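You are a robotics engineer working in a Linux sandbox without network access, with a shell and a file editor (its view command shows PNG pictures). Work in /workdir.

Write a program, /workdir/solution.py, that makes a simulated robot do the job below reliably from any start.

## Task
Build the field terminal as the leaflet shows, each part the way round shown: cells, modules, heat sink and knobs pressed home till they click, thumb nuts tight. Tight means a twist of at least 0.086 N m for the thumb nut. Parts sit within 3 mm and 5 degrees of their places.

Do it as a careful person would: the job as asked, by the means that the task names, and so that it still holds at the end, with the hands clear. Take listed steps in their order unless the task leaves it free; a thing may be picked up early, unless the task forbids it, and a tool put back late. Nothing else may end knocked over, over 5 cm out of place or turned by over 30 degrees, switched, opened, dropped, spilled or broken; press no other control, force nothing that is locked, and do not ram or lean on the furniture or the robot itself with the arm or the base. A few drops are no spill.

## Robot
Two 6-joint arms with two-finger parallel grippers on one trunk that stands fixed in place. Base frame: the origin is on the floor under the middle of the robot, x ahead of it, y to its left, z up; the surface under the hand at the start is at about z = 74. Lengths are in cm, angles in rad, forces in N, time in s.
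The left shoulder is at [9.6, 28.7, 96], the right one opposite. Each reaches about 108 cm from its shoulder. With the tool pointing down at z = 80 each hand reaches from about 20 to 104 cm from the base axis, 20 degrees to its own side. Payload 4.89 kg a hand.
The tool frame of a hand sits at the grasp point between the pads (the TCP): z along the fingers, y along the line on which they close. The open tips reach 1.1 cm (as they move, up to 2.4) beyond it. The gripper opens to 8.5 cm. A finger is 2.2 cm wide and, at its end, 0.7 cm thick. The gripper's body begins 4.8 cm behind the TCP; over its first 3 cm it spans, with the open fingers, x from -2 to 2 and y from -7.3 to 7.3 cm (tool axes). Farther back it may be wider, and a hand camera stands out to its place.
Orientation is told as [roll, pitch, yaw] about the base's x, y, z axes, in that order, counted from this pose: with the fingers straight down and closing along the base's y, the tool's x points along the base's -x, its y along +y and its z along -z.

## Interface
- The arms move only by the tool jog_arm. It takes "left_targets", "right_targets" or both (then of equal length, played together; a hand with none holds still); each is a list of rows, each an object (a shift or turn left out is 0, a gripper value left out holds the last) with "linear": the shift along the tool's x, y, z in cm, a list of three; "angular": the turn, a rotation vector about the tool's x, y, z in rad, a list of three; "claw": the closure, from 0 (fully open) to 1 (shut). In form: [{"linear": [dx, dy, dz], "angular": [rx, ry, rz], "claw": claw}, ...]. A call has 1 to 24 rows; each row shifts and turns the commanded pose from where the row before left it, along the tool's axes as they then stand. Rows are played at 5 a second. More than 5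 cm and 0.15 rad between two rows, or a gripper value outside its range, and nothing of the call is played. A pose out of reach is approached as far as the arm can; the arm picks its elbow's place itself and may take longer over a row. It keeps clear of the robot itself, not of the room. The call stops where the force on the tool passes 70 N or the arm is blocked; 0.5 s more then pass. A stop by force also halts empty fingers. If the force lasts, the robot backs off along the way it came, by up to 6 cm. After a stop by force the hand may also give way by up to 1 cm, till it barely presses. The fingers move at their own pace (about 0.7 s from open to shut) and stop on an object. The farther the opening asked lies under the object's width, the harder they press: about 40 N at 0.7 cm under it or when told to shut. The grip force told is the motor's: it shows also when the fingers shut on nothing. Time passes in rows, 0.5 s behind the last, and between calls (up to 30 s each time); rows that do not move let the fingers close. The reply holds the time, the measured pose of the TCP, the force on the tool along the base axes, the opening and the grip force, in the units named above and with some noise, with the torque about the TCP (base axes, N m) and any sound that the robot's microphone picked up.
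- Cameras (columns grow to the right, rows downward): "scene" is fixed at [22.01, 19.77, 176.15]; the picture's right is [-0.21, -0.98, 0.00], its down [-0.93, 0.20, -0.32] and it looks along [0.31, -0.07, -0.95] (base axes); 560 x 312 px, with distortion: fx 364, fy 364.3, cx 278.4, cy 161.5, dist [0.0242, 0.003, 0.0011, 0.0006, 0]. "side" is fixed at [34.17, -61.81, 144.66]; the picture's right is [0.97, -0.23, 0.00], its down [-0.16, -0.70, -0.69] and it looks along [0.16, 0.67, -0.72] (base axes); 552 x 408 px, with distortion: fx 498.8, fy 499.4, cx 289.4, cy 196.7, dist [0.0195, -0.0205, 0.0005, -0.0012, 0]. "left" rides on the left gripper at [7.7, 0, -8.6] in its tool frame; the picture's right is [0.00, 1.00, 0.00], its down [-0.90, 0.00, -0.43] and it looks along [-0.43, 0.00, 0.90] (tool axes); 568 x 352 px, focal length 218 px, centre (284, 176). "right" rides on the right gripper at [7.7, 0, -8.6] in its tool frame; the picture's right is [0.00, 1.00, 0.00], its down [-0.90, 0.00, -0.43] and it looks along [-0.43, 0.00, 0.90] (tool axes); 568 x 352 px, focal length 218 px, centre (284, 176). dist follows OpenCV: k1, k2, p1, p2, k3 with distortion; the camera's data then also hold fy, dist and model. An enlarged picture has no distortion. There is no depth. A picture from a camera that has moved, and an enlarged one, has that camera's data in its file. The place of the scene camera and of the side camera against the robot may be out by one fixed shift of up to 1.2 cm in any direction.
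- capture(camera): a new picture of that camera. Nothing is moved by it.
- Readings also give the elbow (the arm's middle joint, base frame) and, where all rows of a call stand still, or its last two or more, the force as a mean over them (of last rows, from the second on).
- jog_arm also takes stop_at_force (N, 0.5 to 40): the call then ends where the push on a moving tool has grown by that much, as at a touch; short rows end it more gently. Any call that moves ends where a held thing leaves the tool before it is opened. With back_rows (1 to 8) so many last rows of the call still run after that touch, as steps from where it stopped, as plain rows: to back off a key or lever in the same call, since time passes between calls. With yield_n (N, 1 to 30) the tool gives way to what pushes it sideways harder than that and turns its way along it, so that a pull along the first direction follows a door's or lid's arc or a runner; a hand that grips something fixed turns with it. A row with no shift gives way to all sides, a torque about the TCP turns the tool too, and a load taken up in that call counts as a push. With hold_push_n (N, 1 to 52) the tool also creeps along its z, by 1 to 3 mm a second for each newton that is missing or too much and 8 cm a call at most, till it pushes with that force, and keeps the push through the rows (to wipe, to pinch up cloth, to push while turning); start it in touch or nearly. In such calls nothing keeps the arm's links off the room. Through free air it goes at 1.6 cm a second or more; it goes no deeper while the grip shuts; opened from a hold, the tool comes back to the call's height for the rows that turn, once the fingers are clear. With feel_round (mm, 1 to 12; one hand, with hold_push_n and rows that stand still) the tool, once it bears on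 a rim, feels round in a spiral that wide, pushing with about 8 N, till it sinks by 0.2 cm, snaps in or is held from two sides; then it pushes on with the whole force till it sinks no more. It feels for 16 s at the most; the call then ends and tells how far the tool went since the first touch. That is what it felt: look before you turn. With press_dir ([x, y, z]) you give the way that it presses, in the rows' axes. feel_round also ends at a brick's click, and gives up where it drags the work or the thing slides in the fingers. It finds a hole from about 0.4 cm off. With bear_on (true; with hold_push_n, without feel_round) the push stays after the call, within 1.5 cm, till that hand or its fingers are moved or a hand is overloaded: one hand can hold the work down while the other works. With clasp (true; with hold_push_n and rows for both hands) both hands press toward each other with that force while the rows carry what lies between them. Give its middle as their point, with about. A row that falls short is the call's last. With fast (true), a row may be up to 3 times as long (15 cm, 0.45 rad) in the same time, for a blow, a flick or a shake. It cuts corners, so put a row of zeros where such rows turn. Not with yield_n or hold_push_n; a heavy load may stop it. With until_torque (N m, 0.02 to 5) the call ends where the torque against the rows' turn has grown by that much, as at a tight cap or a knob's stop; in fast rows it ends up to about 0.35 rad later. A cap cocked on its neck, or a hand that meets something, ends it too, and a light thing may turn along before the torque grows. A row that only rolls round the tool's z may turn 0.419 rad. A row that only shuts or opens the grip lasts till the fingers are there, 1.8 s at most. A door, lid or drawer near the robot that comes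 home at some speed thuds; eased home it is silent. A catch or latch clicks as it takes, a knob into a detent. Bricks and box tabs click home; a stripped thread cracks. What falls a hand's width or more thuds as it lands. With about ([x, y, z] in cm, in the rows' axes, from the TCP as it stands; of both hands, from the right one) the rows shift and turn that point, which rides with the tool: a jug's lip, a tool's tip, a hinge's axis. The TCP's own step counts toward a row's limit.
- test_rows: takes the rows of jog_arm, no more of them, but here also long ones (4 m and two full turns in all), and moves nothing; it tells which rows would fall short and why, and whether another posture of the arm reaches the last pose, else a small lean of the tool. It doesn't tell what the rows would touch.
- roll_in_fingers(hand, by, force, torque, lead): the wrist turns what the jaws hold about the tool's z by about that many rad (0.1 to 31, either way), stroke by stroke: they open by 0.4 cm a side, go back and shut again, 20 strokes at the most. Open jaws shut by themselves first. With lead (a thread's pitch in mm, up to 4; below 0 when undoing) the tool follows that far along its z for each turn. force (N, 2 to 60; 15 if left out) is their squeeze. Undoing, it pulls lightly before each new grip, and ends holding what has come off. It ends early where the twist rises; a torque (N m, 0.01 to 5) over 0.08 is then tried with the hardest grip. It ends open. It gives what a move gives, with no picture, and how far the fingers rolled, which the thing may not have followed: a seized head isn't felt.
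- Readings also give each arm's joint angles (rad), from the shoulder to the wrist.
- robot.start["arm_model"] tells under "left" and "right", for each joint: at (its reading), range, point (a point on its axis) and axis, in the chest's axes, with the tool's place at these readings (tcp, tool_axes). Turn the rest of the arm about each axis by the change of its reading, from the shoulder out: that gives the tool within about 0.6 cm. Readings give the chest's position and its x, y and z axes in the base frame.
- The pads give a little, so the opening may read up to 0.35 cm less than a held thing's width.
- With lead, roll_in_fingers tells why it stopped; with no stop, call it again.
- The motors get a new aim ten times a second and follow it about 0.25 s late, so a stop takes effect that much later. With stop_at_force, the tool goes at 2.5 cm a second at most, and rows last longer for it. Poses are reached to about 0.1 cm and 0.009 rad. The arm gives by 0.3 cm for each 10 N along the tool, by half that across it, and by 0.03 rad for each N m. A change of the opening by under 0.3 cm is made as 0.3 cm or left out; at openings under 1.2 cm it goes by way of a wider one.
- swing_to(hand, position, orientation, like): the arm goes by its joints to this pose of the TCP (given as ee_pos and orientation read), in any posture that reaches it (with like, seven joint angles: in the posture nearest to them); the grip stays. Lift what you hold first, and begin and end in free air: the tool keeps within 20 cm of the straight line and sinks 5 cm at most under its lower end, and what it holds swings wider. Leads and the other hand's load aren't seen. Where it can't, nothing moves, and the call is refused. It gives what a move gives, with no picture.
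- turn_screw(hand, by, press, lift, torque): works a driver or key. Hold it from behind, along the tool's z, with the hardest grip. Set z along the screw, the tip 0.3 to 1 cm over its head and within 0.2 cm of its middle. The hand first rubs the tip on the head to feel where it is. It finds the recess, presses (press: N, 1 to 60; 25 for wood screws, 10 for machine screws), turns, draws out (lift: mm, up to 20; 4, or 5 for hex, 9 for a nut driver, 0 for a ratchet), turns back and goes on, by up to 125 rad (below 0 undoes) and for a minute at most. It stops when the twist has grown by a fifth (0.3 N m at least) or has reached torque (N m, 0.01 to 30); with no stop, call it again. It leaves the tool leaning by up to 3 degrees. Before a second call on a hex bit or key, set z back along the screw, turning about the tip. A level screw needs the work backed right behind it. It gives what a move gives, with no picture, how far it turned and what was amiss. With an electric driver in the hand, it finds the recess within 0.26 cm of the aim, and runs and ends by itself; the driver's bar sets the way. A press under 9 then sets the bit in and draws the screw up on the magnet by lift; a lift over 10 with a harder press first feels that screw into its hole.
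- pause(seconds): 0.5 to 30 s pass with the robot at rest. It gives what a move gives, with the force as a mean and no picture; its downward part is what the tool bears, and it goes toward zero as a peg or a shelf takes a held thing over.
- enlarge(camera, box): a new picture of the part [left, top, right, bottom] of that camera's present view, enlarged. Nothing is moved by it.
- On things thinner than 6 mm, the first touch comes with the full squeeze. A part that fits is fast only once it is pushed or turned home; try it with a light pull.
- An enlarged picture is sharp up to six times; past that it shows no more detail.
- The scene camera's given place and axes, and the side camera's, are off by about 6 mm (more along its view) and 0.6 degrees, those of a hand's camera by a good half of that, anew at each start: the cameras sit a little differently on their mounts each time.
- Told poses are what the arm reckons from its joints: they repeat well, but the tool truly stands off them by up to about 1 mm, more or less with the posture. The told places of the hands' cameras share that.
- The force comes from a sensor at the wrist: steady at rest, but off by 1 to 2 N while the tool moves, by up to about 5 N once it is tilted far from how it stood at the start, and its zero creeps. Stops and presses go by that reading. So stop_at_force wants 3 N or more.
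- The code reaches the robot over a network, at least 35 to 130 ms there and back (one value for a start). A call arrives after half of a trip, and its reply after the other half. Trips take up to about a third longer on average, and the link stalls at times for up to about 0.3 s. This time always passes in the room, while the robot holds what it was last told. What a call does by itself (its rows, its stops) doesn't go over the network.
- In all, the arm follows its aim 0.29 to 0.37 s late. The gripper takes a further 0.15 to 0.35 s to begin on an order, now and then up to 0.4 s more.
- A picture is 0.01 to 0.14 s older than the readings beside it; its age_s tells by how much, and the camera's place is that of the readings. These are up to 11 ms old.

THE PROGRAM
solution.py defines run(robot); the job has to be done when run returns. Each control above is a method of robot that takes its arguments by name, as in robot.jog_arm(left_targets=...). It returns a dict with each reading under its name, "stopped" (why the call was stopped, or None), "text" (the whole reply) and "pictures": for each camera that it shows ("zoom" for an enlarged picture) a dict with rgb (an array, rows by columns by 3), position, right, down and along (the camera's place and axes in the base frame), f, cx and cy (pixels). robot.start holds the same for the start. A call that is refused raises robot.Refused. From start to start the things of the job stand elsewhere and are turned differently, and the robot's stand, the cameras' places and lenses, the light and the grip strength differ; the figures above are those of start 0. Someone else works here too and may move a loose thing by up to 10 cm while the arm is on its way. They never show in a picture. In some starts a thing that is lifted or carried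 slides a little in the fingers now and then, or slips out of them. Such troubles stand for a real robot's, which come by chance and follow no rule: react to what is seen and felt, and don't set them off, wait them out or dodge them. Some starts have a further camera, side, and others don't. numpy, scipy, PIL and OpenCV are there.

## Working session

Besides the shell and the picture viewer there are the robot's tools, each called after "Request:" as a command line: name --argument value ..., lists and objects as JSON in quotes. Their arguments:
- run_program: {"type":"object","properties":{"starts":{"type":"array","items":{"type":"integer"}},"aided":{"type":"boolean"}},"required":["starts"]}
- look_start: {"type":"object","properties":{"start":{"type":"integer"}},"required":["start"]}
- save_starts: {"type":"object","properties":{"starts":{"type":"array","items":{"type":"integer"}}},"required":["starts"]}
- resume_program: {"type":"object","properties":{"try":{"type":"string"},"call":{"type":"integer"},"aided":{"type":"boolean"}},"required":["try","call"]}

Start 0 reads:
time_s: 0.0
left_ee_pos: [65.68, 44.12, 99.16]
left_orientation: [0.0, 0.0, 0.002]
left_ft_force: [0.0, 0.0, 0.0]
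left_moment: [0.0, 0.0, 0.0]
left_grip_width: 8.52
left_gripper_force: 0.0
left_joint angles: [-0.262, 0.272, 0.0, 1.651, 1.925, 1.571, -0.26]
left_elbow: [17.21, 44.3, 136.89]
right_ee_pos: [66.42, -14.76, 102.02]
right_orientation: [0.0, 0.0, 0.002]
right_ft_force: [0.0, 0.0, 0.0]
right_moment: [0.0, 0.0, 0.0]
right_grip_width: 8.52
right_gripper_force: 0.0
right_joint angles: [0.22, 0.405, 0.0, 1.395, 1.798, 1.571, 0.218]
right_elbow: [22.2, -37.72, 135.08]
chest position: [-0.0, 0.0, 96.0]
chest axes: [[1.0, 0.0004, 0.0], [-0.0004, 1.0, 0.0], [0.0, 0.0, 1.0]]
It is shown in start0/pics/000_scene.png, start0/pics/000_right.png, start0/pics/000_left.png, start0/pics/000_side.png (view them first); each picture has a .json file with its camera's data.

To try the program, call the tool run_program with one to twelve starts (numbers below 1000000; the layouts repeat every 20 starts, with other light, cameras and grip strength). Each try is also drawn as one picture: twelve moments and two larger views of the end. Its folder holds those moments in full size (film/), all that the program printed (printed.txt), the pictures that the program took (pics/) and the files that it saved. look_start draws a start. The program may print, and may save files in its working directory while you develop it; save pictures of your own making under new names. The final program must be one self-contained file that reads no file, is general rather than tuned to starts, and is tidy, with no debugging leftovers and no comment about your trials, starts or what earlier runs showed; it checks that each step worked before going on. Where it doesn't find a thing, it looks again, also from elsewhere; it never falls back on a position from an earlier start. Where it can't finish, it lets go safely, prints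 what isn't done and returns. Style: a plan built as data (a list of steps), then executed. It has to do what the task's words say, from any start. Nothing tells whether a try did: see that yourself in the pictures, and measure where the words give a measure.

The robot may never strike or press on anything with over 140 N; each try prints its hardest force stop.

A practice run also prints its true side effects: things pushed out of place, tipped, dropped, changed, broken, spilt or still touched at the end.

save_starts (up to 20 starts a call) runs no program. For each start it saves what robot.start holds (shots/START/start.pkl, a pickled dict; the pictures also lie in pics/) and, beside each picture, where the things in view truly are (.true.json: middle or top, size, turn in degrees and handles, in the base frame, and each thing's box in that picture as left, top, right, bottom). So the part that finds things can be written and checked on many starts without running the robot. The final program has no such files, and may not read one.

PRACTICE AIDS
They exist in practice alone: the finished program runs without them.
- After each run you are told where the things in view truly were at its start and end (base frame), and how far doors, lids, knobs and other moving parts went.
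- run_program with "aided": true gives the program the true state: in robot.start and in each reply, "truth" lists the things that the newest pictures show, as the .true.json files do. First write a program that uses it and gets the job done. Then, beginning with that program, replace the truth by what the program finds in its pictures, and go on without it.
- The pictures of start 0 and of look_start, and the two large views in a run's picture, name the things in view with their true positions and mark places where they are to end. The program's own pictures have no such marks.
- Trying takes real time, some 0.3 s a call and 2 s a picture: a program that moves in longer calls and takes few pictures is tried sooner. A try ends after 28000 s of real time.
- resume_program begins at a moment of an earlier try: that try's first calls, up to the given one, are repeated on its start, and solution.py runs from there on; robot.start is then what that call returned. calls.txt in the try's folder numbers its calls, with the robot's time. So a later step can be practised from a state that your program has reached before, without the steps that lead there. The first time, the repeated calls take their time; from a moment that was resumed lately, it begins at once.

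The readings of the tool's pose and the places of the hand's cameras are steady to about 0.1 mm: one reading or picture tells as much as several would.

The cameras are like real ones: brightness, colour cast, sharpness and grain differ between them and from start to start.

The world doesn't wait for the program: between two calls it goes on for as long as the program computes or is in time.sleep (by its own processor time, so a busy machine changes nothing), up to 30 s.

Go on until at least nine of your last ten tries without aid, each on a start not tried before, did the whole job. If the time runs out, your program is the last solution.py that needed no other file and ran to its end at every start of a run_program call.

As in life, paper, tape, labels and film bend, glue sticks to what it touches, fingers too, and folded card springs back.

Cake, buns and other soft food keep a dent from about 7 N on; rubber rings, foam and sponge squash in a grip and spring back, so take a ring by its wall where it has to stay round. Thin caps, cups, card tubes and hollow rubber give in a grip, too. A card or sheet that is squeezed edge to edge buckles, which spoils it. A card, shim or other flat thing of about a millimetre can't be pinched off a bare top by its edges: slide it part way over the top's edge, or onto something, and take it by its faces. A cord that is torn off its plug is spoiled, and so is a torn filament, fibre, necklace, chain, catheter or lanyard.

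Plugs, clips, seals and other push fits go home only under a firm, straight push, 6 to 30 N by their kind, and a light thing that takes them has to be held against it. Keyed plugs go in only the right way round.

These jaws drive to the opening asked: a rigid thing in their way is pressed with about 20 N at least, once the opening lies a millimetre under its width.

```bash
cd /workdir; ls -laR . | head -60; for f in start0/pics/*.json; do echo $f; cat $f; echo; done; nproc; free -g; python3 -V; pip list 2>/dev/null
```

```text
.:
total 16
drwxr-xr-x  4 agent agent 4096 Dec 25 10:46 .
drwxr-xr-x 22 root  root  4096 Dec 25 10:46 ..
drwxr-xr-x  2 agent agent 4096 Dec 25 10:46 pics
drwxr-xr-x  3 agent agent 4096 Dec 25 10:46 start0

./pics:
total 8
drwxr-xr-x 2 agent agent 4096 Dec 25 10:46 .
drwxr-xr-x 4 agent agent 4096 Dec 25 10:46 ..

./start0:
total 12
drwxr-xr-x 3 agent agent 4096 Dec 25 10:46 .
drwxr-xr-x 4 agent agent 4096 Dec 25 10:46 ..
drwxr-xr-x 2 agent agent 4096 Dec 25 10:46 pics

./start0/pics:
total 1188
drwxr-xr-x 2 agent agent   4096 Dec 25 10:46 .
drwxr-xr-x 3 agent agent   4096 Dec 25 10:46 ..
-rw-r--r-- 1 agent agent    193 Jan  1  1970 000_left.json
-rw-r--r-- 1 agent agent 270536 Jan  1  1970 000_left.png
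-rw-r--r-- 1 agent agent    195 Jan  1  1970 000_right.json
-rw-r--r-- 1 agent agent 327374 Jan  1  1970 000_right.png
-rw-r--r-- 1 agent agent    272 Jan  1  1970 000_scene.json
-rw-r--r-- 1 agent agent 284339 Jan  1  1970 000_scene.png
-rw-r--r-- 1 agent agent    276 Jan  1  1970 000_side.json
-rw-r--r-- 1 agent agent 299328 Jan  1  1970 000_side.png
start0/pics/000_left.json
{"position": [57.98, 44.06, 107.68], "right": [-0.0008, 1.0, 0.0001], "down": [0.9024, 0.0006, 0.4309], "along": [0.4309, 0.0004, -0.9024], "f": 218.2, "cx": 284.0, "cy": 176.0, "age_s": 0.022}
start0/pics/000_right.json
{"position": [58.74, -14.79, 110.65], "right": [-0.0023, 1.0, -0.0001], "down": [0.9029, 0.0021, 0.4299], "along": [0.4299, 0.0008, -0.9029], "f": 218.2, "cx": 284.0, "cy": 176.0, "age_s": 0.039}
start0/pics/000_scene.json
{"position": [22.01, 19.77, 176.15], "right": [-0.2106, -0.9776, 0.0], "down": [-0.9271, 0.1998, -0.317], "along": [0.3099, -0.0668, -0.9484], "f": 364.0, "cx": 278.4, "cy": 161.5, "fy": 364.3, "dist": [0.0242, 0.003, 0.0011, 0.0006, 0], "model": "radial", "age_s": 0.025}
start0/pics/000_side.json
{"position": [34.17, -61.81, 144.66], "right": [0.9739, -0.2268, 0.0], "down": [-0.1638, -0.7033, -0.6918], "along": [0.1569, 0.6737, -0.7221], "f": 498.8, "cx": 289.4, "cy": 196.7, "fy": 499.4, "dist": [0.0195, -0.0205, 0.0005, -0.0012, 0], "model": "radial", "age_s": 0.038}
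2
               total        used        free      shared  buff/cache   available
Mem:               3           0           3           0           0           3
Swap:              0           0           0
Python 3.13.15
```

View /workdir/start0/pics/000_scene.png

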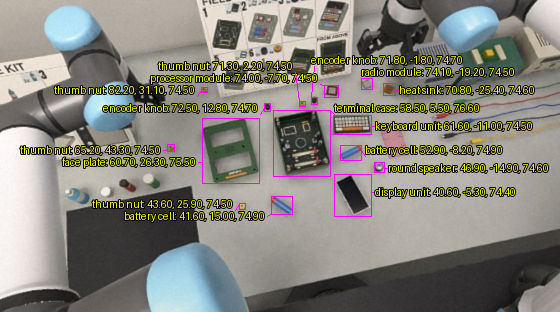

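View /workdir/start0/pics/000_right.png

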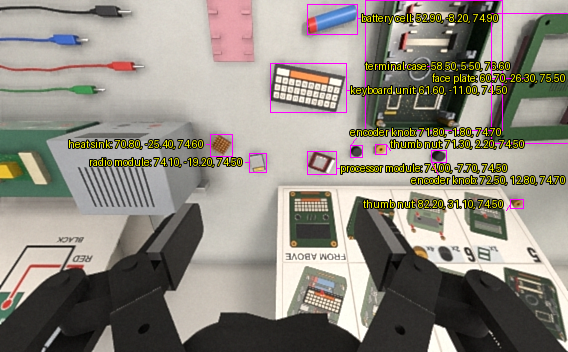

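View /workdir/start0/pics/000_left.png

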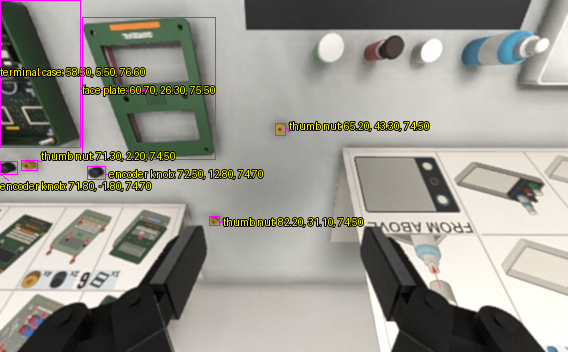

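View /workdir/start0/pics/000_side.png

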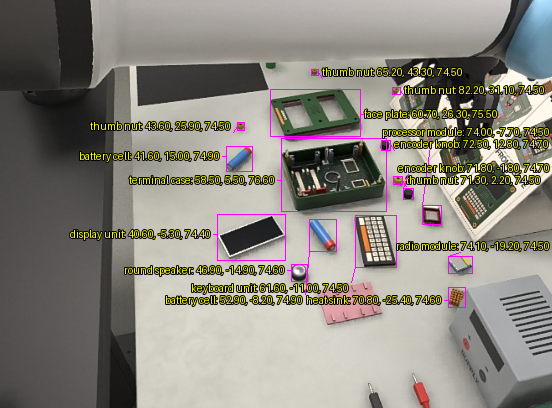

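Request:
save_starts --starts '[0,1,2,3,4,5,6,7,8,9,10,11,12,13,14,15,16,17,18,19]'

```text
shots/0: start.pkl, pics/000_scene.true.json, pics/000_right.true.json, pics/000_left.true.json, pics/000_side.true.json
shots/1: start.pkl, pics/000_scene.true.json, pics/000_right.true.json, pics/000_left.true.json, pics/000_side.true.json
shots/2: start.pkl, pics/000_scene.true.json, pics/000_right.true.json, pics/000_left.true.json, pics/000_side.true.json
shots/3: start.pkl, pics/000_scene.true.json, pics/000_right.true.json, pics/000_left.true.json, pics/000_side.true.json
shots/4: start.pkl, pics/000_scene.true.json, pics/000_right.true.json, pics/000_left.true.json, pics/000_side.true.json
shots/5: start.pkl, pics/000_scene.true.json, pics/000_right.true.json, pics/000_left.true.json, pics/000_side.true.json
shots/6: start.pkl, pics/000_scene.true.json, pics/000_right.true.json, pics/000_left.true.json, pics/000_side.true.json
shots/7: start.pkl, pics/000_scene.true.json, pics/000_right.true.json, pics/000_left.true.json, pics/000_side.true.json
shots/8: start.pkl, pics/000_scene.true.json, pics/000_right.true.json, pics/000_left.true.json, pics/000_side.true.json
shots/9: start.pkl, pics/000_scene.true.json, pics/000_right.true.json, pics/000_left.true.json, pics/000_side.true.json
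shots/10: start.pkl, pics/000_scene.true.json, pics/000_right.true.json, pics/000_left.true.json, pics/000_side.true.json
shots/11: start.pkl, pics/000_scene.true.json, pics/000_right.true.json, pics/000_left.true.json, pics/000_side.true.json
shots/12: start.pkl, pics/000_scene.true.json, pics/000_right.true.json, pics/000_left.true.json, pics/000_side.true.json
shots/13: start.pkl, pics/000_scene.true.json, pics/000_right.true.json, pics/000_left.true.json, pics/000_side.true.json
shots/14: start.pkl, pics/000_scene.true.json, pics/000_right.true.json, pics/000_left.true.json, pics/000_side.true.json
shots/15: start.pkl, pics/000_scene.true.json, pics/000_right.true.json, pics/000_left.true.json, pics/000_side.true.json
shots/16: start.pkl, pics/000_scene.true.json, pics/000_right.true.json, pics/000_left.true.json, pics/000_side.true.json
shots/17: start.pkl, pics/000_scene.true.json, pics/000_right.true.json, pics/000_left.true.json, pics/000_side.true.json
shots/18: start.pkl, pics/000_scene.true.json, pics/000_right.true.json, pics/000_left.true.json, pics/000_side.true.json
shots/19: start.pkl, pics/000_scene.true.json, pics/000_right.true.json, pics/000_left.true.json, pics/000_side.true.json
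```

```bash
cd /workdir; ls shots/0 shots/0/pics; python3 -c "
import json,pickle
t=json.load(open('shots/0/pics/000_scene.true.json'))
for x in (t if isinstance(t,list) else t.items()): print(x)
s=pickle.load(open('shots/0/start.pkl','rb'))
for k,v in s.items():
    if k=='pictures':
        for c,p in v.items(): print(c,{a:(b if a!='rgb' else b.shape) for a,b in p.items()})
    else: print(k,v)
"; python3 -c "import cv2,scipy,numpy,PIL; print(cv2.__version__,scipy.__version__,numpy.__version__,PIL.__version__)"; python3 -c "import matplotlib" ; python3 -c "import sklearn"; python3 -c "import torch"; which gcc g++
```

```text
shots/0:
pics
start.pkl

shots/0/pics:
000_left.json
000_left.png
000_left.true.json
000_right.json
000_right.png
000_right.true.json
000_scene.json
000_scene.png
000_scene.true.json
000_side.json
000_side.png
000_side.true.json
('time_s', 0.0)
('things', [{'name': 'terminal case', 'centre': [58.5, 5.5, 76.6], 'size': [13.1, 17.5, 5.1], 'yaw': -90.0, 'tilt': 0, 'foot_top_z': [74.0, 79.1], 'box': [273, 110, 330, 176]}, {'name': 'round speaker', 'centre': [46.9, -14.9, 74.6], 'size': [2.6, 2.6, 1.3], 'yaw': -105.0, 'tilt': 0, 'foot_top_z': [74.0, 75.3], 'box': [374, 162, 384, 172]}, {'name': 'keyboard unit', 'centre': [61.6, -11.0, 74.5], 'size': [10.8, 5.4, 1.1], 'yaw': -99.0, 'tilt': 0, 'foot_top_z': [74.0, 75.1], 'box': [333, 115, 371, 134]}, {'name': 'display unit', 'centre': [40.6, -5.3, 74.4], 'size': [10.8, 5.4, 0.8], 'yaw': -166.0, 'tilt': 0, 'foot_top_z': [74.0, 74.8], 'box': [334, 174, 371, 216]}, {'name': 'face plate', 'centre': [60.7, 26.3, 75.5], 'size': [13.1, 17.5, 0.7], 'yaw': -87.0, 'tilt': 0, 'foot_top_z': [75.2, 75.9], 'box': [202, 118, 259, 183]}, {'name': 'battery cell', 'centre': [52.9, -8.2, 74.9], 'size': [6.5, 1.8, 1.8], 'yaw':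 -75.0, 'tilt': 0, 'foot_top_z': [74.0, 75.8], 'box': [340, 145, 361, 160]}, {'name': 'battery cell', 'centre': [41.6, 15.0, 74.9], 'size': [6.5, 1.8, 1.8], 'yaw': 43.0, 'tilt': 0, 'foot_top_z': [74.0, 75.8], 'box': [271, 196, 292, 214]}, {'name': 'processor module', 'centre': [74.0, -7.7, 74.5], 'size': [4.2, 3.2, 1.0], 'yaw': -110.0, 'tilt': 0, 'foot_top_z': [74.0, 75.0], 'box': [324, 85, 338, 97]}, {'name': 'heat sink', 'centre': [70.8, -25.4, 74.6], 'size': [2.6, 2.6, 1.2], 'yaw': 144.0, 'tilt': 0, 'foot_top_z': [74.0, 75.2], 'box': [383, 83, 395, 95]}, {'name': 'radio module', 'centre': [74.1, -19.2, 74.5], 'size': [2.4, 3.2, 1.1], 'yaw': -80.0, 'tilt': 0, 'foot_top_z': [74.0, 75.1], 'box': [361, 78, 372, 89]}, {'name': 'thumb nut', 'centre': [82.2, 31.1, 74.5], 'size': [1.6, 1.6, 1.1], 'yaw': 59.0, 'tilt': 0, 'foot_top_z': [74.0, 75.1], 'box': [201, 87, 207, 92]}, {'name': 'thumb nut', 'centre': [43.6, 25.9, 74.5], 'size': [1.6, 1.6, 1.1], 'yaw': -79.0, 'tilt': 0, 'foot_top_z': [74.0, 75.1], 'box': [239, 203, 245, 209]}, {'name': 'thumb nut', 'centre': [65.2, 43.3, 74.5], 'size': [1.6, 1.6, 1.1], 'yaw': -82.0, 'tilt': 0, 'foot_top_z': [74.0, 75.1], 'box': [167, 144, 174, 151]}, {'name': 'thumb nut', 'centre': [71.3, 2.2, 74.5], 'size': [1.6, 1.6, 1.1], 'yaw': -48.0, 'tilt': 0, 'foot_top_z': [74.0, 75.1], 'box': [299, 101, 305, 106]}, {'name': 'encoder knob', 'centre': [71.8, -1.8, 74.7], 'size': [1.8, 1.8, 1.4], 'yaw': 62.0, 'tilt': 0, 'foot_top_z': [74.0, 75.4], 'box': [311, 97, 317, 104]}, {'name': 'encoder knob', 'centre': [72.5, 12.8, 74.7], 'size': [1.8, 1.8, 1.4], 'yaw': -3.0, 'tilt': 0, 'foot_top_z': [74.0, 75.4], 'box': [264, 103, 270, 111]}])
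stopped None
text time_s: 0.0
left_ee_pos: [65.68, 44.12, 99.16]
left_orientation: [0.0, 0.0, 0.002]
left_ft_force: [0.0, 0.0, 0.0]
left_moment: [0.0, 0.0, 0.0]
left_grip_width: 8.52
left_gripper_force: 0.0
left_joint angles: [-0.262, 0.272, 0.0, 1.651, 1.925, 1.571, -0.26]
left_elbow: [17.21, 44.3, 136.89]
right_ee_pos: [66.42, -14.76, 102.02]
right_orientation: [0.0, 0.0, 0.002]
right_ft_force: [0.0, 0.0, 0.0]
right_moment: [0.0, 0.0, 0.0]
right_grip_width: 8.52
right_gripper_force: 0.0
right_joint angles: [0.22, 0.405, 0.0, 1.395, 1.798, 1.571, 0.218]
right_elbow: [22.2, -37.72, 135.08]
chest position: [-0.0, 0.0, 96.0]
chest axes: [[1.0, 0.0004, 0.0], [-0.0004, 1.0, 0.0], [0.0, 0.0, 1.0]]
time_s 0.0
left_ee_pos [65.68, 44.12, 99.16]
left_orientation [0.0, 0.0, 0.002]
left_ft_force [0.0, 0.0, 0.0]
left_moment [0.0, 0.0, 0.0]
left_grip_width 8.52
left_gripper_force 0.0
left_joint angles [-0.262, 0.272, 0.0, 1.651, 1.925, 1.571, -0.26]
left_elbow [17.21, 44.3, 136.89]
right_ee_pos [66.42, -14.76, 102.02]
right_orientation [0.0, 0.0, 0.002]
right_ft_force [0.0, 0.0, 0.0]
right_moment [0.0, 0.0, 0.0]
right_grip_width 8.52
right_gripper_force 0.0
right_joint angles [0.22, 0.405, 0.0, 1.395, 1.798, 1.571, 0.218]
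right_elbow [22.2, -37.72, 135.08]
chest position [-0.0, 0.0, 96.0]
chest axes [[1.0, 0.0004, 0.0], [-0.0004, 1.0, 0.0], [0.0, 0.0, 1.0]]
scene {'position': array([ 22.01,  19.77, 176.15]), 'right': array([-0.2106, -0.9776,  0.    ]), 'down': array([-0.9271,  0.1998, -0.317 ]), 'along': array([ 0.3099, -0.0668, -0.9484]), 'f': 364.0, 'cx': 278.4, 'cy': 161.5, 'fy': 364.3, 'dist': array([0.0242, 0.003 , 0.0011, 0.0006, 0.    ]), 'model': 'radial', 'age_s': 0.025, 'rgb': (312, 560, 3)}
right {'position': array([ 58.74, -14.79, 110.65]), 'right': array([-2.3e-03,  1.0e+00, -1.0e-04]), 'down': array([0.9029, 0.0021, 0.4299]), 'along': array([ 4.299e-01,  8.000e-04, -9.029e-01]), 'f': 218.2, 'cx': 284.0, 'cy': 176.0, 'age_s': 0.039, 'rgb': (352, 568, 3)}
left {'position': array([ 57.98,  44.06, 107.68]), 'right': array([-8.e-04,  1.e+00,  1.e-04]), 'down': array([9.024e-01, 6.000e-04, 4.309e-01]), 'along': array([ 4.309e-01,  4.000e-04, -9.024e-01]), 'f': 218.2, 'cx': 284.0, 'cy': 176.0, 'age_s': 0.022, 'rgb': (352, 568, 3)}
side {'position': array([ 34.17, -61.81, 144.66]), 'right': array([ 0.9739, -0.2268,  0.    ]), 'down': array([-0.1638, -0.7033, -0.6918]), 'along': array([ 0.1569,  0.6737, -0.7221]), 'f': 498.8, 'cx': 289.4, 'cy': 196.7, 'fy': 499.4, 'dist': array([ 0.0195, -0.0205,  0.0005, -0.0012,  0.    ]), 'model': 'radial', 'age_s': 0.038, 'rgb': (408, 552, 3)}
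arm_model {'left': {'at': [-0.26128, 0.27227, 0.0, 1.65195, 1.9244, 1.5708, -0.26058], 'range': [[-2.96706, 2.96706], [-1.65806, 1.95477], [0.0, 0.0], [0.03491, 2.86234], [-1.15192, 4.76475], [-2.96706, 2.96706], [-3.05433, 3.05433]], 'point': [[6.0, 42.0, 0.0], [9.57, 28.67, 0.0], [9.57, 28.67, 0.0], [17.23, 44.28, 40.93], [52.75, 53.78, 27.36], [56.03, 41.51, 27.36], [65.7, 44.1, 17.36]], 'axis': [[0.0, 0.0, -1.0], [-0.2584, 0.966, 0.0], [0.0, 0.0, 0.0], [-0.2584, 0.966, 0.0], [0.2584, -0.966, 0.0], [0.966, 0.2584, 0.0001], [-0.0001, 0.0, 1.0]], 'slides': [False, False, False, False, False, False, False], 'tcp': [65.7, 44.1, 3.16], 'tool_axes': [[-1.0, -0.0008, -0.0001], [-0.0008, 1.0, 0.0], [0.0001, 0.0, -1.0]]}, 'right': {'at': [0.21974, 0.40457, 0.0, 1.39382, 1.79751, 1.57097, 0.21747], 'range': [[-2.96706, 2.96706], [-1.65806, 1.95477], [0.0, 0.0], [0.03491, 2.86234], [-1.15192, 4.76475], [-2.96706, 2.96706], [-3.05433, 3.05433]], 'point': [[6.0, -42.0, 0.0], [2.99, -28.53, 0.0], [2.99, -28.53, 0.0], [22.17, -37.67, 39.07], [59.44, -29.35, 30.23], [56.68, -16.95, 30.23], [66.43, -14.78, 20.22]], 'axis': [[0.0, 0.0, 1.0], [-0.218, 0.976, 0.0], [0.0, 0.0, 0.0], [-0.218, 0.976, 0.0], [0.218, -0.976, 0.0], [-0.976, -0.218, 0.0008], [-0.0007, -0.0003, -1.0]], 'slides': [False, False, False, False, False, False, False], 'tcp': [66.42, -14.78, 6.02], 'tool_axes': [[-1.0, -0.0022, 0.0007], [-0.0022, 1.0, -0.0003], [-0.0007, -0.0003, -1.0]]}}
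4.12.0 1.16.1 2.3.5 12.3.0Traceback (most recent call last):
  File "<string>", line 1, in <module>
    import matplotlib
ModuleNotFoundError: No module named 'matplotlib'
Traceback (most recent call last):
  File "<string>", line 1, in <module>
    import sklearn
ModuleNotFoundError: No module named 'sklearn'
Traceback (most recent call last):
  File "<string>", line 1, in <module>
    import torch
ModuleNotFoundError: No module named 'torch'
which: no gcc in (/usr/local/sbin:/usr/local/bin:/usr/sbin:/usr/bin:/sbin:/bin)
which: no g++ in (/usr/local/sbin:/usr/local/bin:/usr/sbin:/usr/bin:/sbin:/bin)
```

```bash
cd /workdir; cat > /tmp/m.py <<'E'
import pickle,numpy as np,cv2,json
for part,rng in enumerate([range(0,10),range(10,20)]):
    ims=[]
    for i in rng:
        s=pickle.load(open(f'shots/{i}/start.pkl','rb'))
        im=s['pictures']['scene']['rgb'][:,:,::-1].copy()
        p=s['pictures']
        print(i,{c:(p[c]['rgb'].shape[:2],round(p[c]['f'])) for c in p},p['scene']['position'],s['left_ee_pos'],s['right_ee_pos'])
        im=cv2.resize(im,(600,int(im.shape[0]*600/im.shape[1])))
        o=np.zeros((400,600,3),np.uint8);o[:min(400,im.shape[0])]=im[:400]
        cv2.putText(o,str(i),(5,25),0,1,(0,0,255),2)
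        ims.append(o)
    ims+= [np.zeros_like(ims[0])]*2
    cv2.imwrite(f'/tmp/m{part}.jpg',np.vstack([np.hstack(ims[k:k+3]) for k in range(0,12,3)]))
E
python3 /tmp/m.py
```

```text
0 {'scene': ((312, 560), 364), 'right': ((352, 568), 218), 'left': ((352, 568), 218), 'side': ((408, 552), 499)} [ 22.01  19.77 176.15] [65.68, 44.12, 99.16] [66.42, -14.76, 102.02]
1 {'scene': ((312, 560), 423), 'right': ((352, 568), 218), 'left': ((352, 568), 218), 'side': ((408, 552), 550)} [ 44.06 -10.59 175.65] [57.3, 22.61, 99.6] [57.93, -23.41, 98.52]
2 {'scene': ((312, 560), 425), 'right': ((352, 568), 218), 'left': ((352, 568), 218), 'side': ((408, 552), 451)} [ 35.04  11.31 171.74] [57.63, 29.66, 103.55] [65.58, -21.3, 104.41]
3 {'scene': ((312, 560), 379), 'right': ((352, 568), 218), 'left': ((352, 568), 218), 'side': ((408, 552), 502)} [ 20.73  33.41 180.59] [66.03, 40.27, 103.19] [60.14, -26.16, 105.32]
4 {'scene': ((312, 560), 394), 'right': ((352, 568), 218), 'left': ((352, 568), 218), 'side': ((408, 552), 566)} [ 23.75   5.97 179.63] [65.8, 26.21, 99.95] [61.44, -34.11, 101.04]
5 {'scene': ((312, 560), 371), 'right': ((352, 568), 218), 'left': ((352, 568), 218), 'side': ((408, 552), 566)} [ 41.62  12.34 176.63] [55.18, 25.53, 98.19] [54.23, -25.12, 102.11]
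6 {'scene': ((312, 560), 420), 'right': ((352, 568), 218), 'left': ((352, 568), 218), 'side': ((408, 552), 566)} [ 26.96   1.6  174.2 ] [53.77, 29.78, 98.71] [53.24, -17.69, 100.29]
7 {'scene': ((312, 560), 425), 'right': ((352, 568), 218), 'left': ((352, 568), 218), 'side': ((408, 552), 476)} [ 32.51  -0.74 173.09] [66.95, 23.59, 100.22] [62.85, -30.44, 105.1]
8 {'scene': ((312, 560), 384), 'right': ((352, 568), 218), 'left': ((352, 568), 218), 'side': ((408, 552), 475)} [ 45.28 -10.1  173.69] [66.24, 13.49, 98.18] [58.74, -39.97, 108.61]
9 {'scene': ((312, 560), 415), 'right': ((352, 568), 218), 'left': ((352, 568), 218), 'side': ((408, 552), 561)} [ 19.12 -11.5  181.73] [53.32, 17.31, 103.96] [68.18, -28.72, 99.71]
10 {'scene': ((312, 560), 399), 'right': ((352, 568), 218), 'left': ((352, 568), 218), 'side': ((408, 552), 566)} [ 34.26 -22.67 181.96] [61.84, 18.0, 103.96] [63.08, -41.29, 106.8]
11 {'scene': ((312, 560), 425), 'right': ((352, 568), 218), 'left': ((352, 568), 218), 'side': ((408, 552), 544)} [ 33.89   8.18 180.96] [65.02, 25.5, 106.11] [59.15, -36.78, 108.01]
12 {'scene': ((312, 560), 397), 'right': ((352, 568), 218), 'left': ((352, 568), 218), 'side': ((408, 552), 566)} [ 20.03   5.41 178.37] [53.04, 32.82, 102.95] [63.85, -19.99, 105.72]
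13 {'scene': ((312, 560), 425), 'right': ((352, 568), 218), 'left': ((352, 568), 218), 'side': ((408, 552), 410)} [ 27.04  78.5  117.81] [63.56, 27.31, 106.51] [63.62, -26.12, 107.18]
14 {'scene': ((312, 560), 399), 'right': ((352, 568), 218), 'left': ((352, 568), 218), 'side': ((408, 552), 487)} [ 36.52  24.55 175.72] [66.11, 32.11, 108.64] [54.38, -13.72, 106.1]
15 {'scene': ((312, 560), 425), 'right': ((352, 568), 218), 'left': ((352, 568), 218), 'side': ((408, 552), 446)} [ 46.77   1.6  174.51] [52.5, 19.7, 107.02] [54.43, -32.05, 108.3]
16 {'scene': ((312, 560), 420), 'right': ((352, 568), 218), 'left': ((352, 568), 218), 'side': ((408, 552), 428)} [ 26.87   2.13 176.96] [52.09, 20.7, 105.14] [59.46, -27.48, 102.13]
17 {'scene': ((312, 560), 425), 'right': ((352, 568), 218), 'left': ((352, 568), 218), 'side': ((408, 552), 422)} [ 33.85  72.36 141.11] [66.76, 22.58, 104.33] [57.58, -34.76, 100.19]
18 {'scene': ((312, 560), 394), 'right': ((352, 568), 218), 'left': ((352, 568), 218), 'side': ((408, 552), 566)} [ 29.31  12.09 170.8 ] [52.26, 20.31, 105.9] [51.52, -22.08, 107.34]
19 {'scene': ((312, 560), 425), 'right': ((352, 568), 218), 'left': ((352, 568), 218), 'side': ((408, 552), 448)} [ 39.41  -2.12 179.23] [62.42, 29.22, 98.2] [53.96, -26.66, 98.06]
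```

View /tmp/m0.jpg

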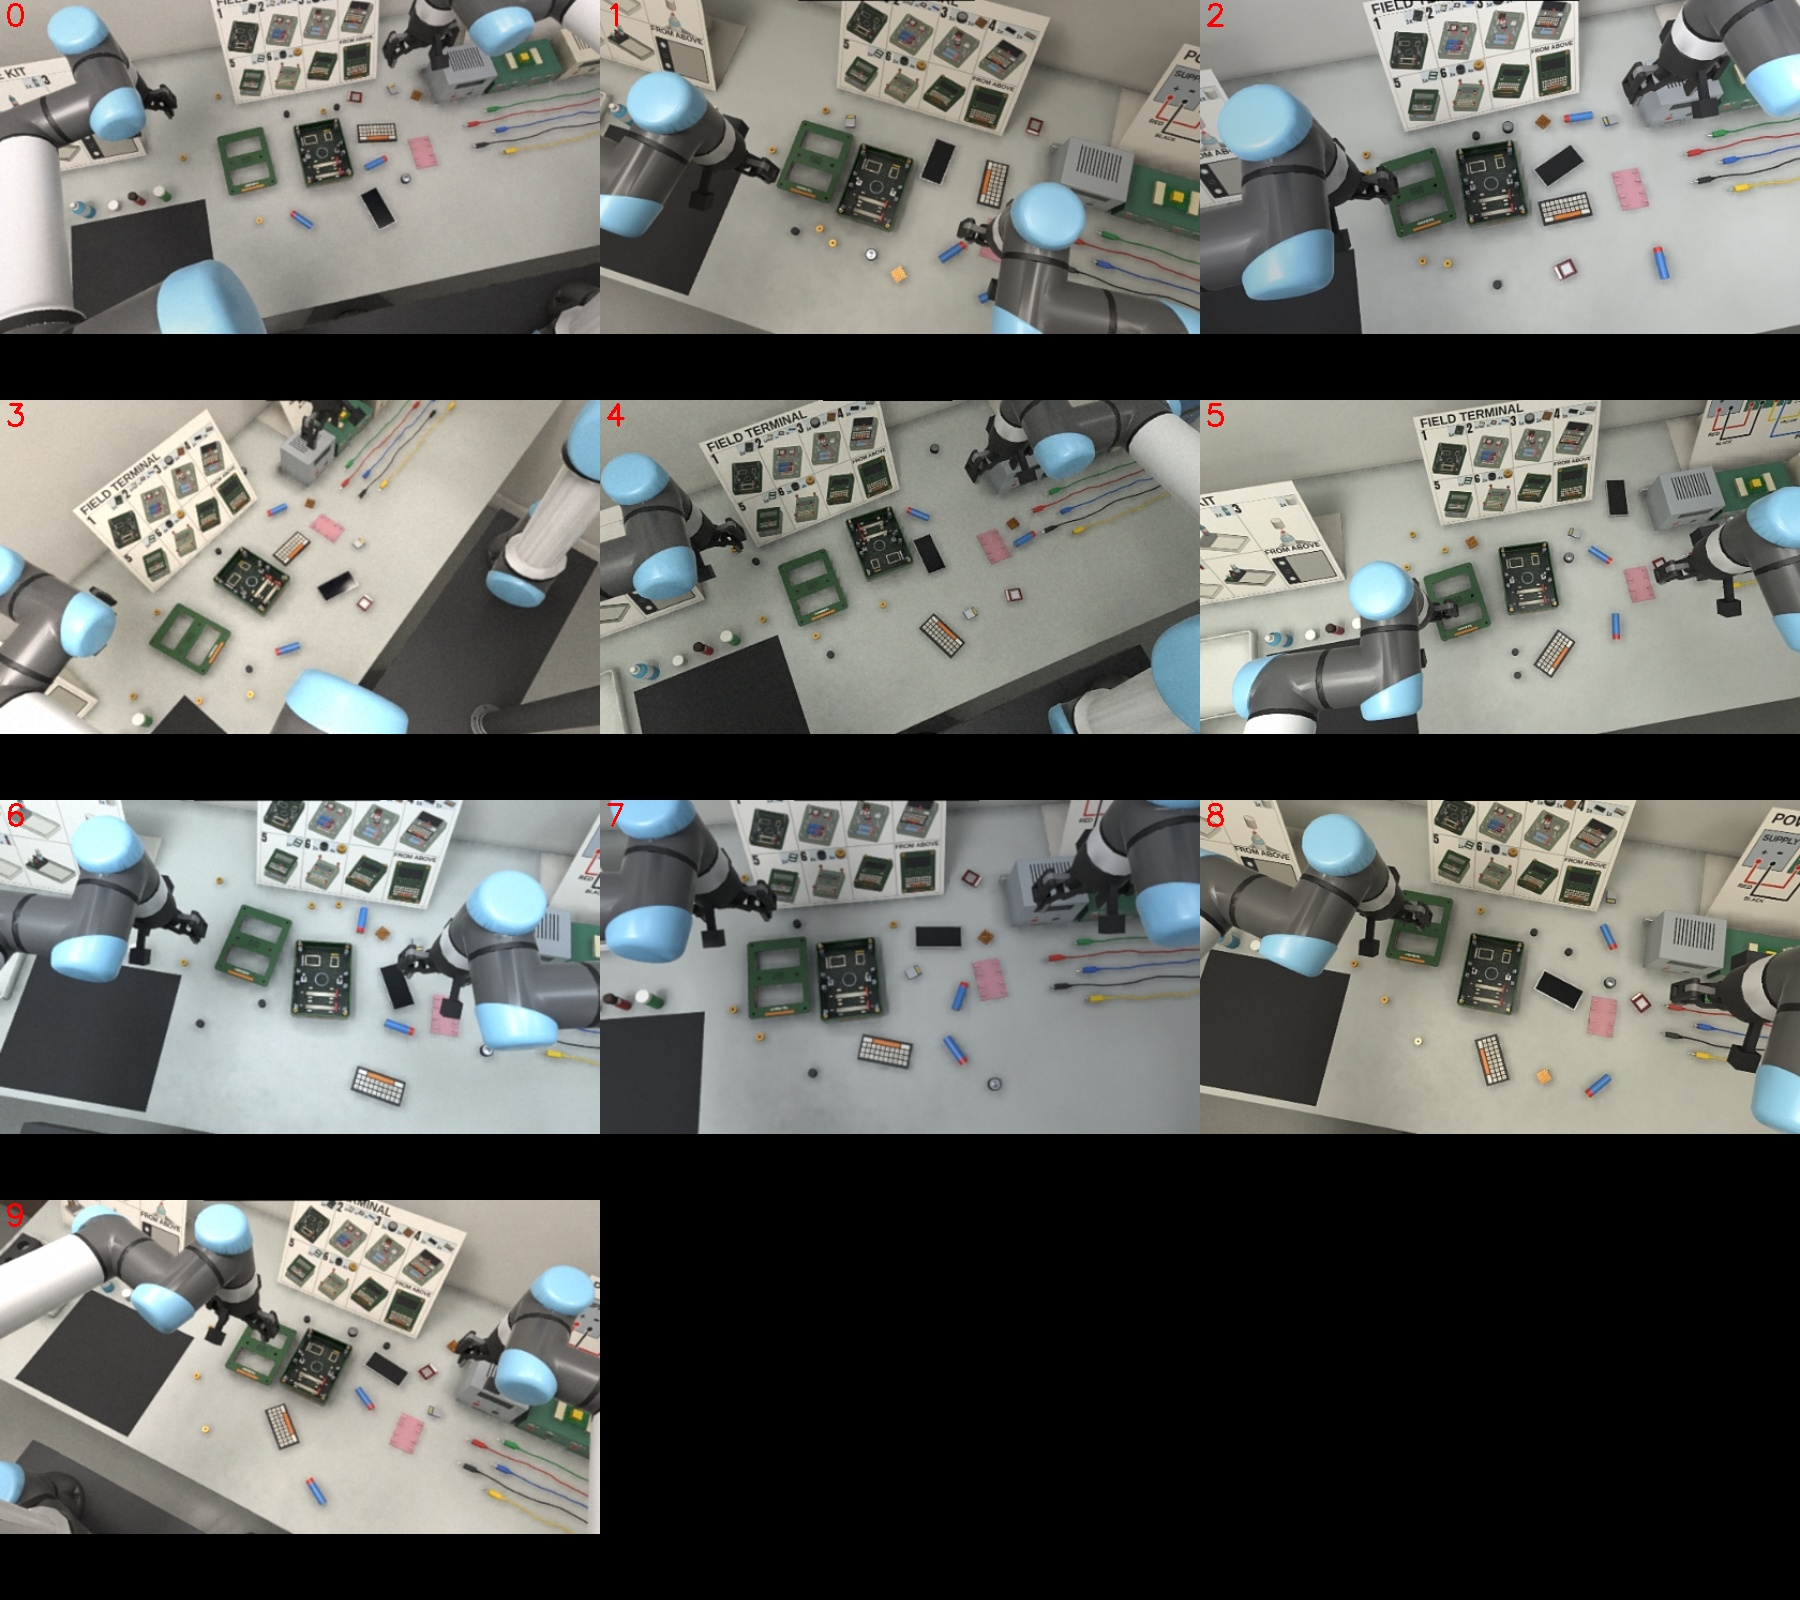

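View /tmp/m1.jpg

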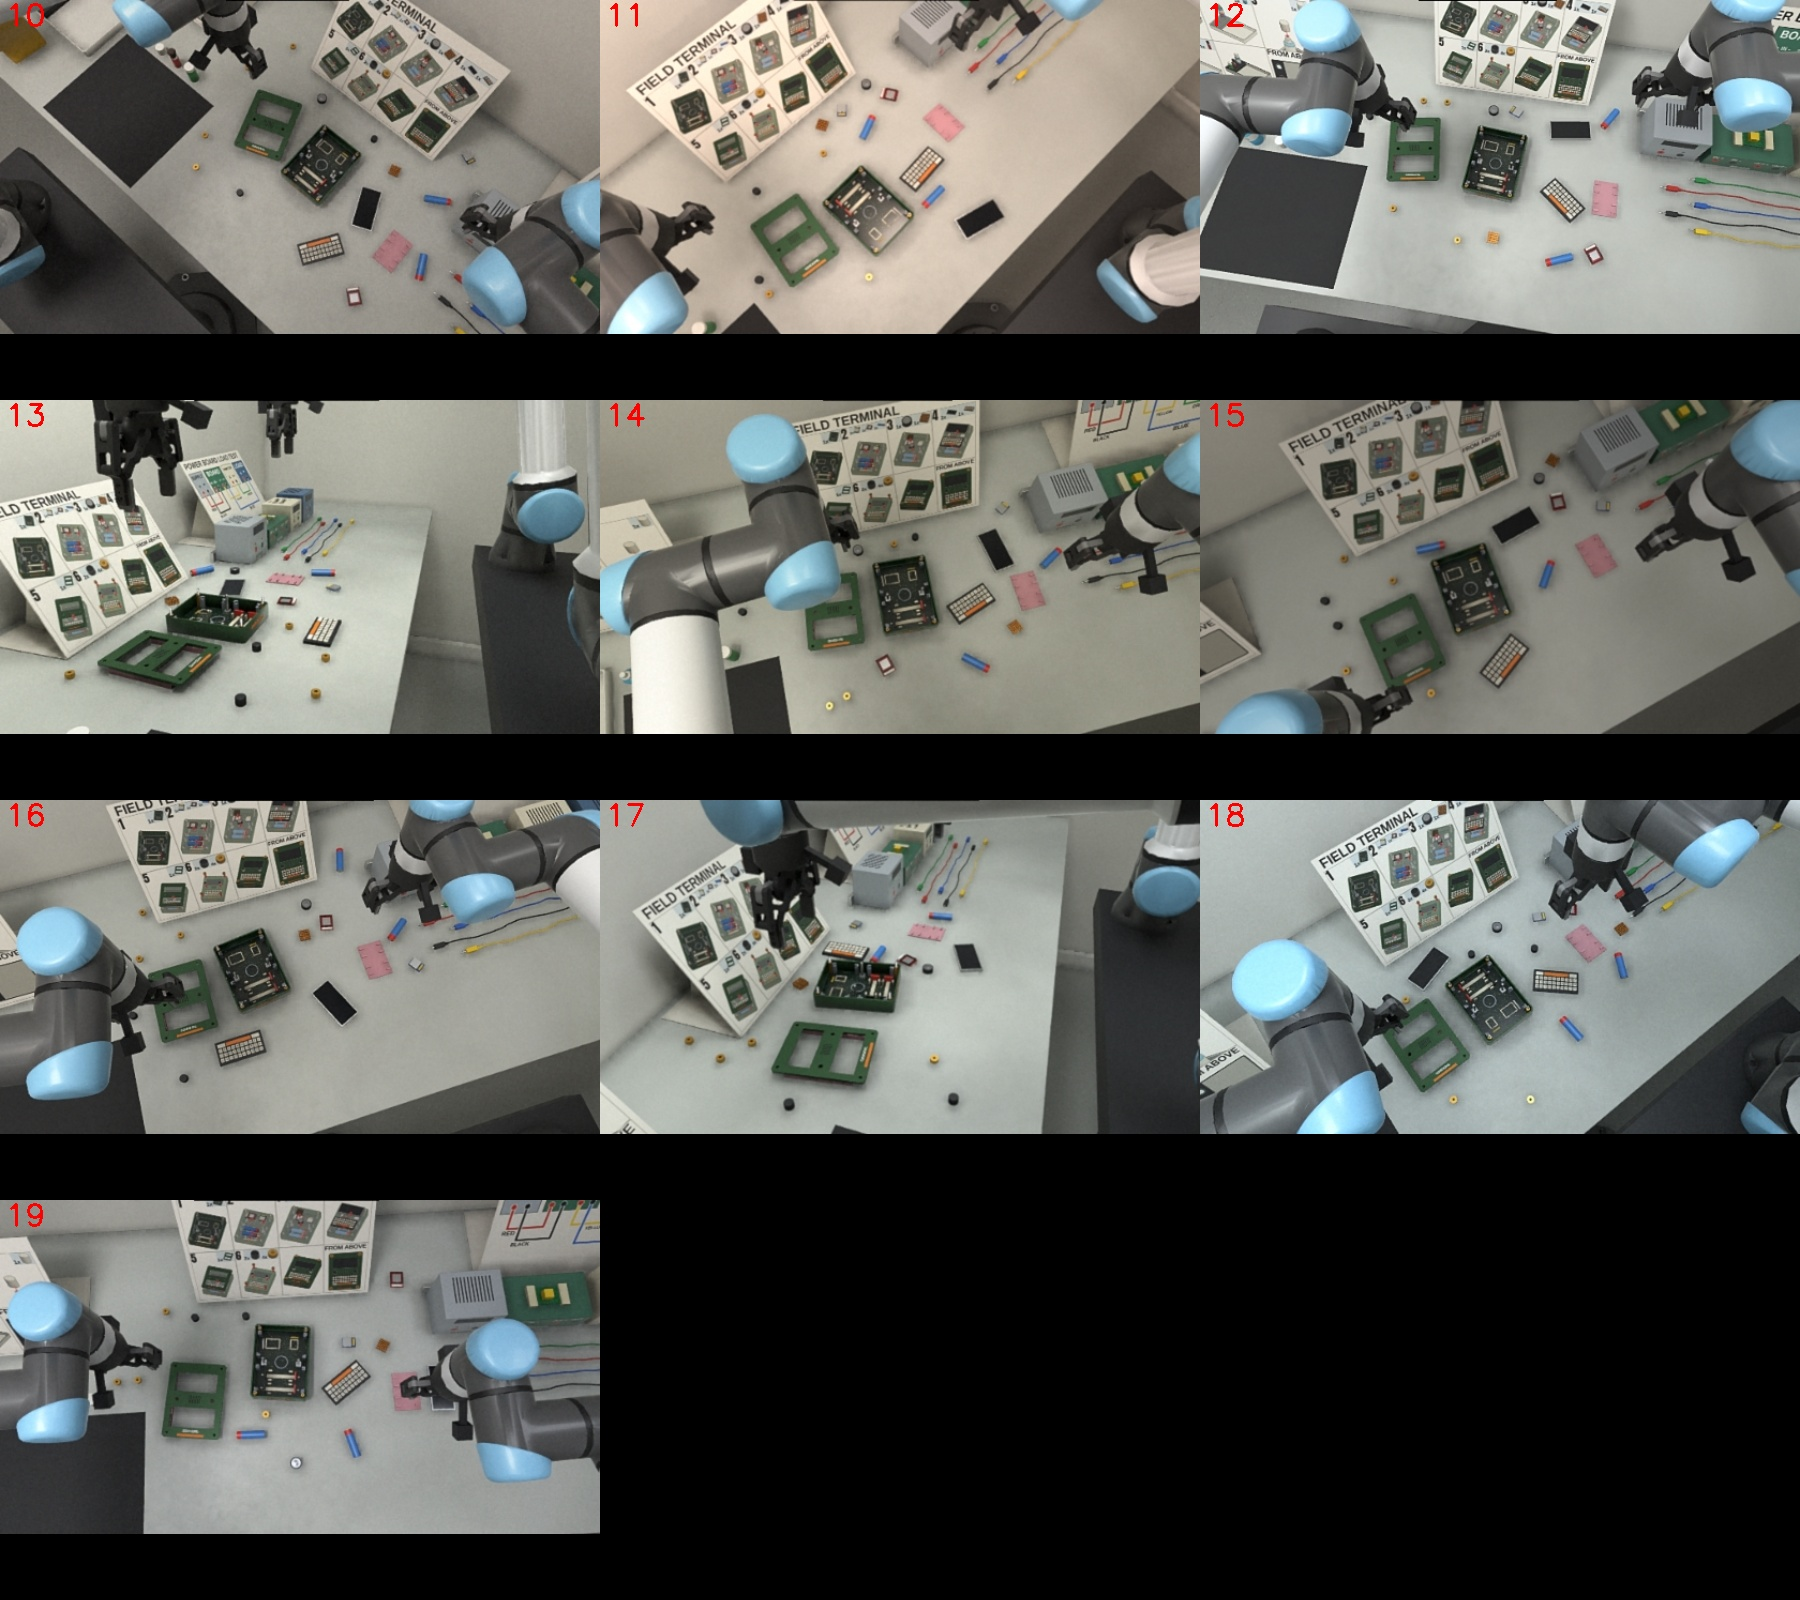

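```bash
cd /workdir; cat > /tmp/t.py <<'E'
import json,glob,numpy as np,collections
R=collections.defaultdict(list)
for i in range(20):
    seen={}
    for f in glob.glob(f'shots/{i}/pics/*.true.json'):
        for t in json.load(open(f))['things']:
            seen[(t['name'],tuple(t['centre']))]=t
    c=collections.Counter(k[0] for k in seen)
    for k,t in seen.items(): R[k[0]].append(t['centre']+[t['yaw'],t['tilt']]+t['size'])
    g=lambda n:[(t['centre'],t['yaw']) for k,t in seen.items() if k[0]==n]
    print(i,len(seen),g('terminal case'),g('face plate'))
for n,v in R.items():
    v=np.array(v);print(n,len(v),v.min(0),v.max(0))
E
python3 /tmp/t.py
```

```text
0 16 [([58.5, 5.5, 76.6], -90.0)] [([60.7, 26.3, 75.5], -87.0)]
1 16 [([66.6, 2.6, 76.6], -90.0)] [([68.5, 18.0, 75.5], -90.0)]
2 16 [([65.4, 7.7, 76.6], -91.0)] [([67.0, 23.9, 75.5], -83.0)]
3 16 [([59.1, 5.5, 76.6], -86.0)] [([61.2, 27.8, 75.5], -80.0)]
4 16 [([65.4, -8.3, 76.6], 88.0)] [([60.8, 11.9, 75.5], -90.0)]
5 16 [([64.8, 1.3, 76.6], -92.0)] [([62.3, 20.2, 75.5], -82.0)]
6 16 [([56.5, 1.7, 76.6], -84.0)] [([62.4, 18.7, 75.5], -100.0)]
7 16 [([61.8, 7.7, 76.6], -88.0)] [([63.8, 23.0, 75.5], -88.0)]
8 16 [([63.5, -4.5, 76.6], -90.0)] [([71.7, 14.7, 75.5], -91.0)]
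9 16 [([64.1, 5.6, 76.6], -90.0)] [([62.2, 20.7, 75.5], -88.0)]
10 16 [([63.5, -4.5, 76.6], -90.0)] [([63.0, 13.5, 75.5], -69.0)]
11 16 [([54.9, -3.1, 76.6], 92.0)] [([61.8, 13.5, 75.5], -97.0)]
12 16 [([57.9, 11.5, 76.6], -94.0)] [([58.7, 32.8, 75.5], -80.0)]
13 16 [([68.5, 1.3, 76.6], -90.0)] [([71.1, 18.2, 75.5], -94.0)]
14 16 [([64.2, 17.3, 76.6], -94.0)] [([64.8, 34.6, 75.5], -96.0)]
15 16 [([69.5, -3.1, 76.6], -97.0)] [([66.2, 15.2, 75.5], -91.0)]
16 16 [([64.2, 2.3, 76.6], -83.0)] [([62.1, 19.8, 75.5], -90.0)]
17 16 [([66.7, 1.0, 76.6], -79.0)] [([65.2, 20.8, 75.5], -81.0)]
18 16 [([55.7, -3.6, 76.6], 91.0)] [([55.9, 14.1, 75.5], -89.0)]
19 16 [([66.9, 1.8, 76.6], -96.0)] [([59.3, 22.2, 75.5], -98.0)]
terminal case 20 [ 54.9  -8.3  76.6 -97.    0.   13.1  17.5   5.1] [69.5 17.3 76.6 92.   0.  13.1 17.5  5.1]
round speaker 20 [  37.6  -36.2   74.6 -148.     0.     2.6    2.6    1.3] [ 87.5  25.7  74.6 176.    0.    2.6   2.6   1.3]
keyboard unit 20 [  35.5  -23.    74.5 -178.     0.    10.8    5.4    1.1] [ 75.8   9.8  74.5 147.    0.   10.8   5.4   1.1]
display unit 20 [  35.6  -35.1   74.4 -172.     0.    10.8    5.4    0.8] [ 83.    3.2  74.4 175.    0.   10.8   5.4   0.8]
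face plate 20 [  55.9   11.9   75.5 -100.     0.    13.1   17.5    0.7] [ 71.7  34.6  75.5 -69.    0.   13.1  17.5   0.7]
battery cell 40 [  35.7  -45.4   74.9 -165.     0.     6.5    1.8    1.8] [ 87.5  15.   74.9 179.  174.    6.5   1.8   1.8]
processor module 20 [  30.9  -40.4   74.5 -148.     0.     4.2    3.2    1. ] [ 92.7  25.6  74.5 164.    0.    4.2   3.2   1. ]
heat sink 20 [ 39.3 -44.8  74.6 -75.    0.    2.6   2.6   1.2] [ 88.9  14.   74.6 178.    0.    2.6   2.6   1.2]
radio module 20 [  39.   -39.5   74.5 -175.     0.     2.4    3.2    1.1] [ 90.7  13.7  74.5 177.    0.    2.4   3.2   1.1]
thumb nut 80 [  32.2   -4.9   74.5 -175.     0.     1.6    1.6    1.1] [ 92.5  47.   74.5 162.    0.    1.6   1.6   1.1]
encoder knob 40 [  40.1  -21.9   74.7 -162.     0.     1.8    1.8    1.4] [ 82.5  55.7  74.7 179.    0.    1.8   1.8   1.4]
```

```bash
mkdir -p /workdir/dev; cd /workdir; cat > dev/base.py <<'E'
import numpy as np, cv2, pickle, time
from scipy.spatial.transform import Rotation as Rot
R0=np.diag([-1.,1.,-1.])
def rpy2R(o): return Rot.from_euler('xyz',o).as_matrix()@R0
def pose(r,h): return np.array(r[h+'_ee_pos'],float), rpy2R(r[h+'_orientation'])
class B:
    def __init__(s,robot):
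        s.robot=robot; s.r=robot.start; s.n=0
    def goto(s,h,p,R,claw=None,step=4.5,**kw):
        p0,Ra=pose(s.r,h); p=np.array(p,float)
        rv=Rot.from_matrix(Ra.T@R).as_rotvec()
        n=int(max(1,np.ceil(np.linalg.norm(p-p0)/step),np.ceil(np.linalg.norm(rv)/0.14)))
        rows=[];Rc=Ra
        for i in range(n):
            row=dict(linear=(Rc.T@(p-p0)/n).tolist(),angular=(rv/n).tolist())
            if claw is not None: row['claw']=claw
            rows.append(row); Rc=Rc@Rot.from_rotvec(rv/n).as_matrix()
        for k in range(0,n,24):
            s.r=s.robot.jog_arm(**{h+'_targets':rows[k:k+24]},**kw)
        return s.r
    def save(s,name,r):
        pickle.dump(r,open(name+'.pkl','wb'))
E
cat dev/base.py > solution.py; cat >> solution.py <<'E'
def run(robot):
    b=B(robot)
    t=time.time()
    r=b.goto('left',[55,45,105],rpy2R([0,0,0])); print(r['text'],list(r.keys()),list(r['pictures']),time.time()-t)
    r=b.goto('right',[74,3,100],rpy2R([0,-0.35,0])); print(r['text'],time.time()-t)
    r=robot.capture(camera='right'); print(r['text'],list(r.keys()),time.time()-t); b.save('leaf',r)
    for k,box in enumerate([[0,0,568,352],[130,60,290,160],[280,60,440,160],[130,140,290,240],[280,140,440,240]]):
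        r=robot.enlarge(camera='right',box=box); b.save(f'leaf{k}',r); print(r['text'],{a:(v if a!='rgb' else v.shape) for a,v in r['pictures']['zoom'].items()},time.time()-t)
    r=b.goto('right',[58.5,5.5,92],rpy2R([0,0.44,0])); print(r['text'],time.time()-t)
    r=robot.capture(camera='right'); b.save('case',r)
    r=robot.enlarge(camera='right',box=[184,20,384,260]); b.save('case1',r)
    r=robot.enlarge(camera='scene',box=[195,0,375,110]); b.save('sc',r)
E
```

```text
(no output)
```

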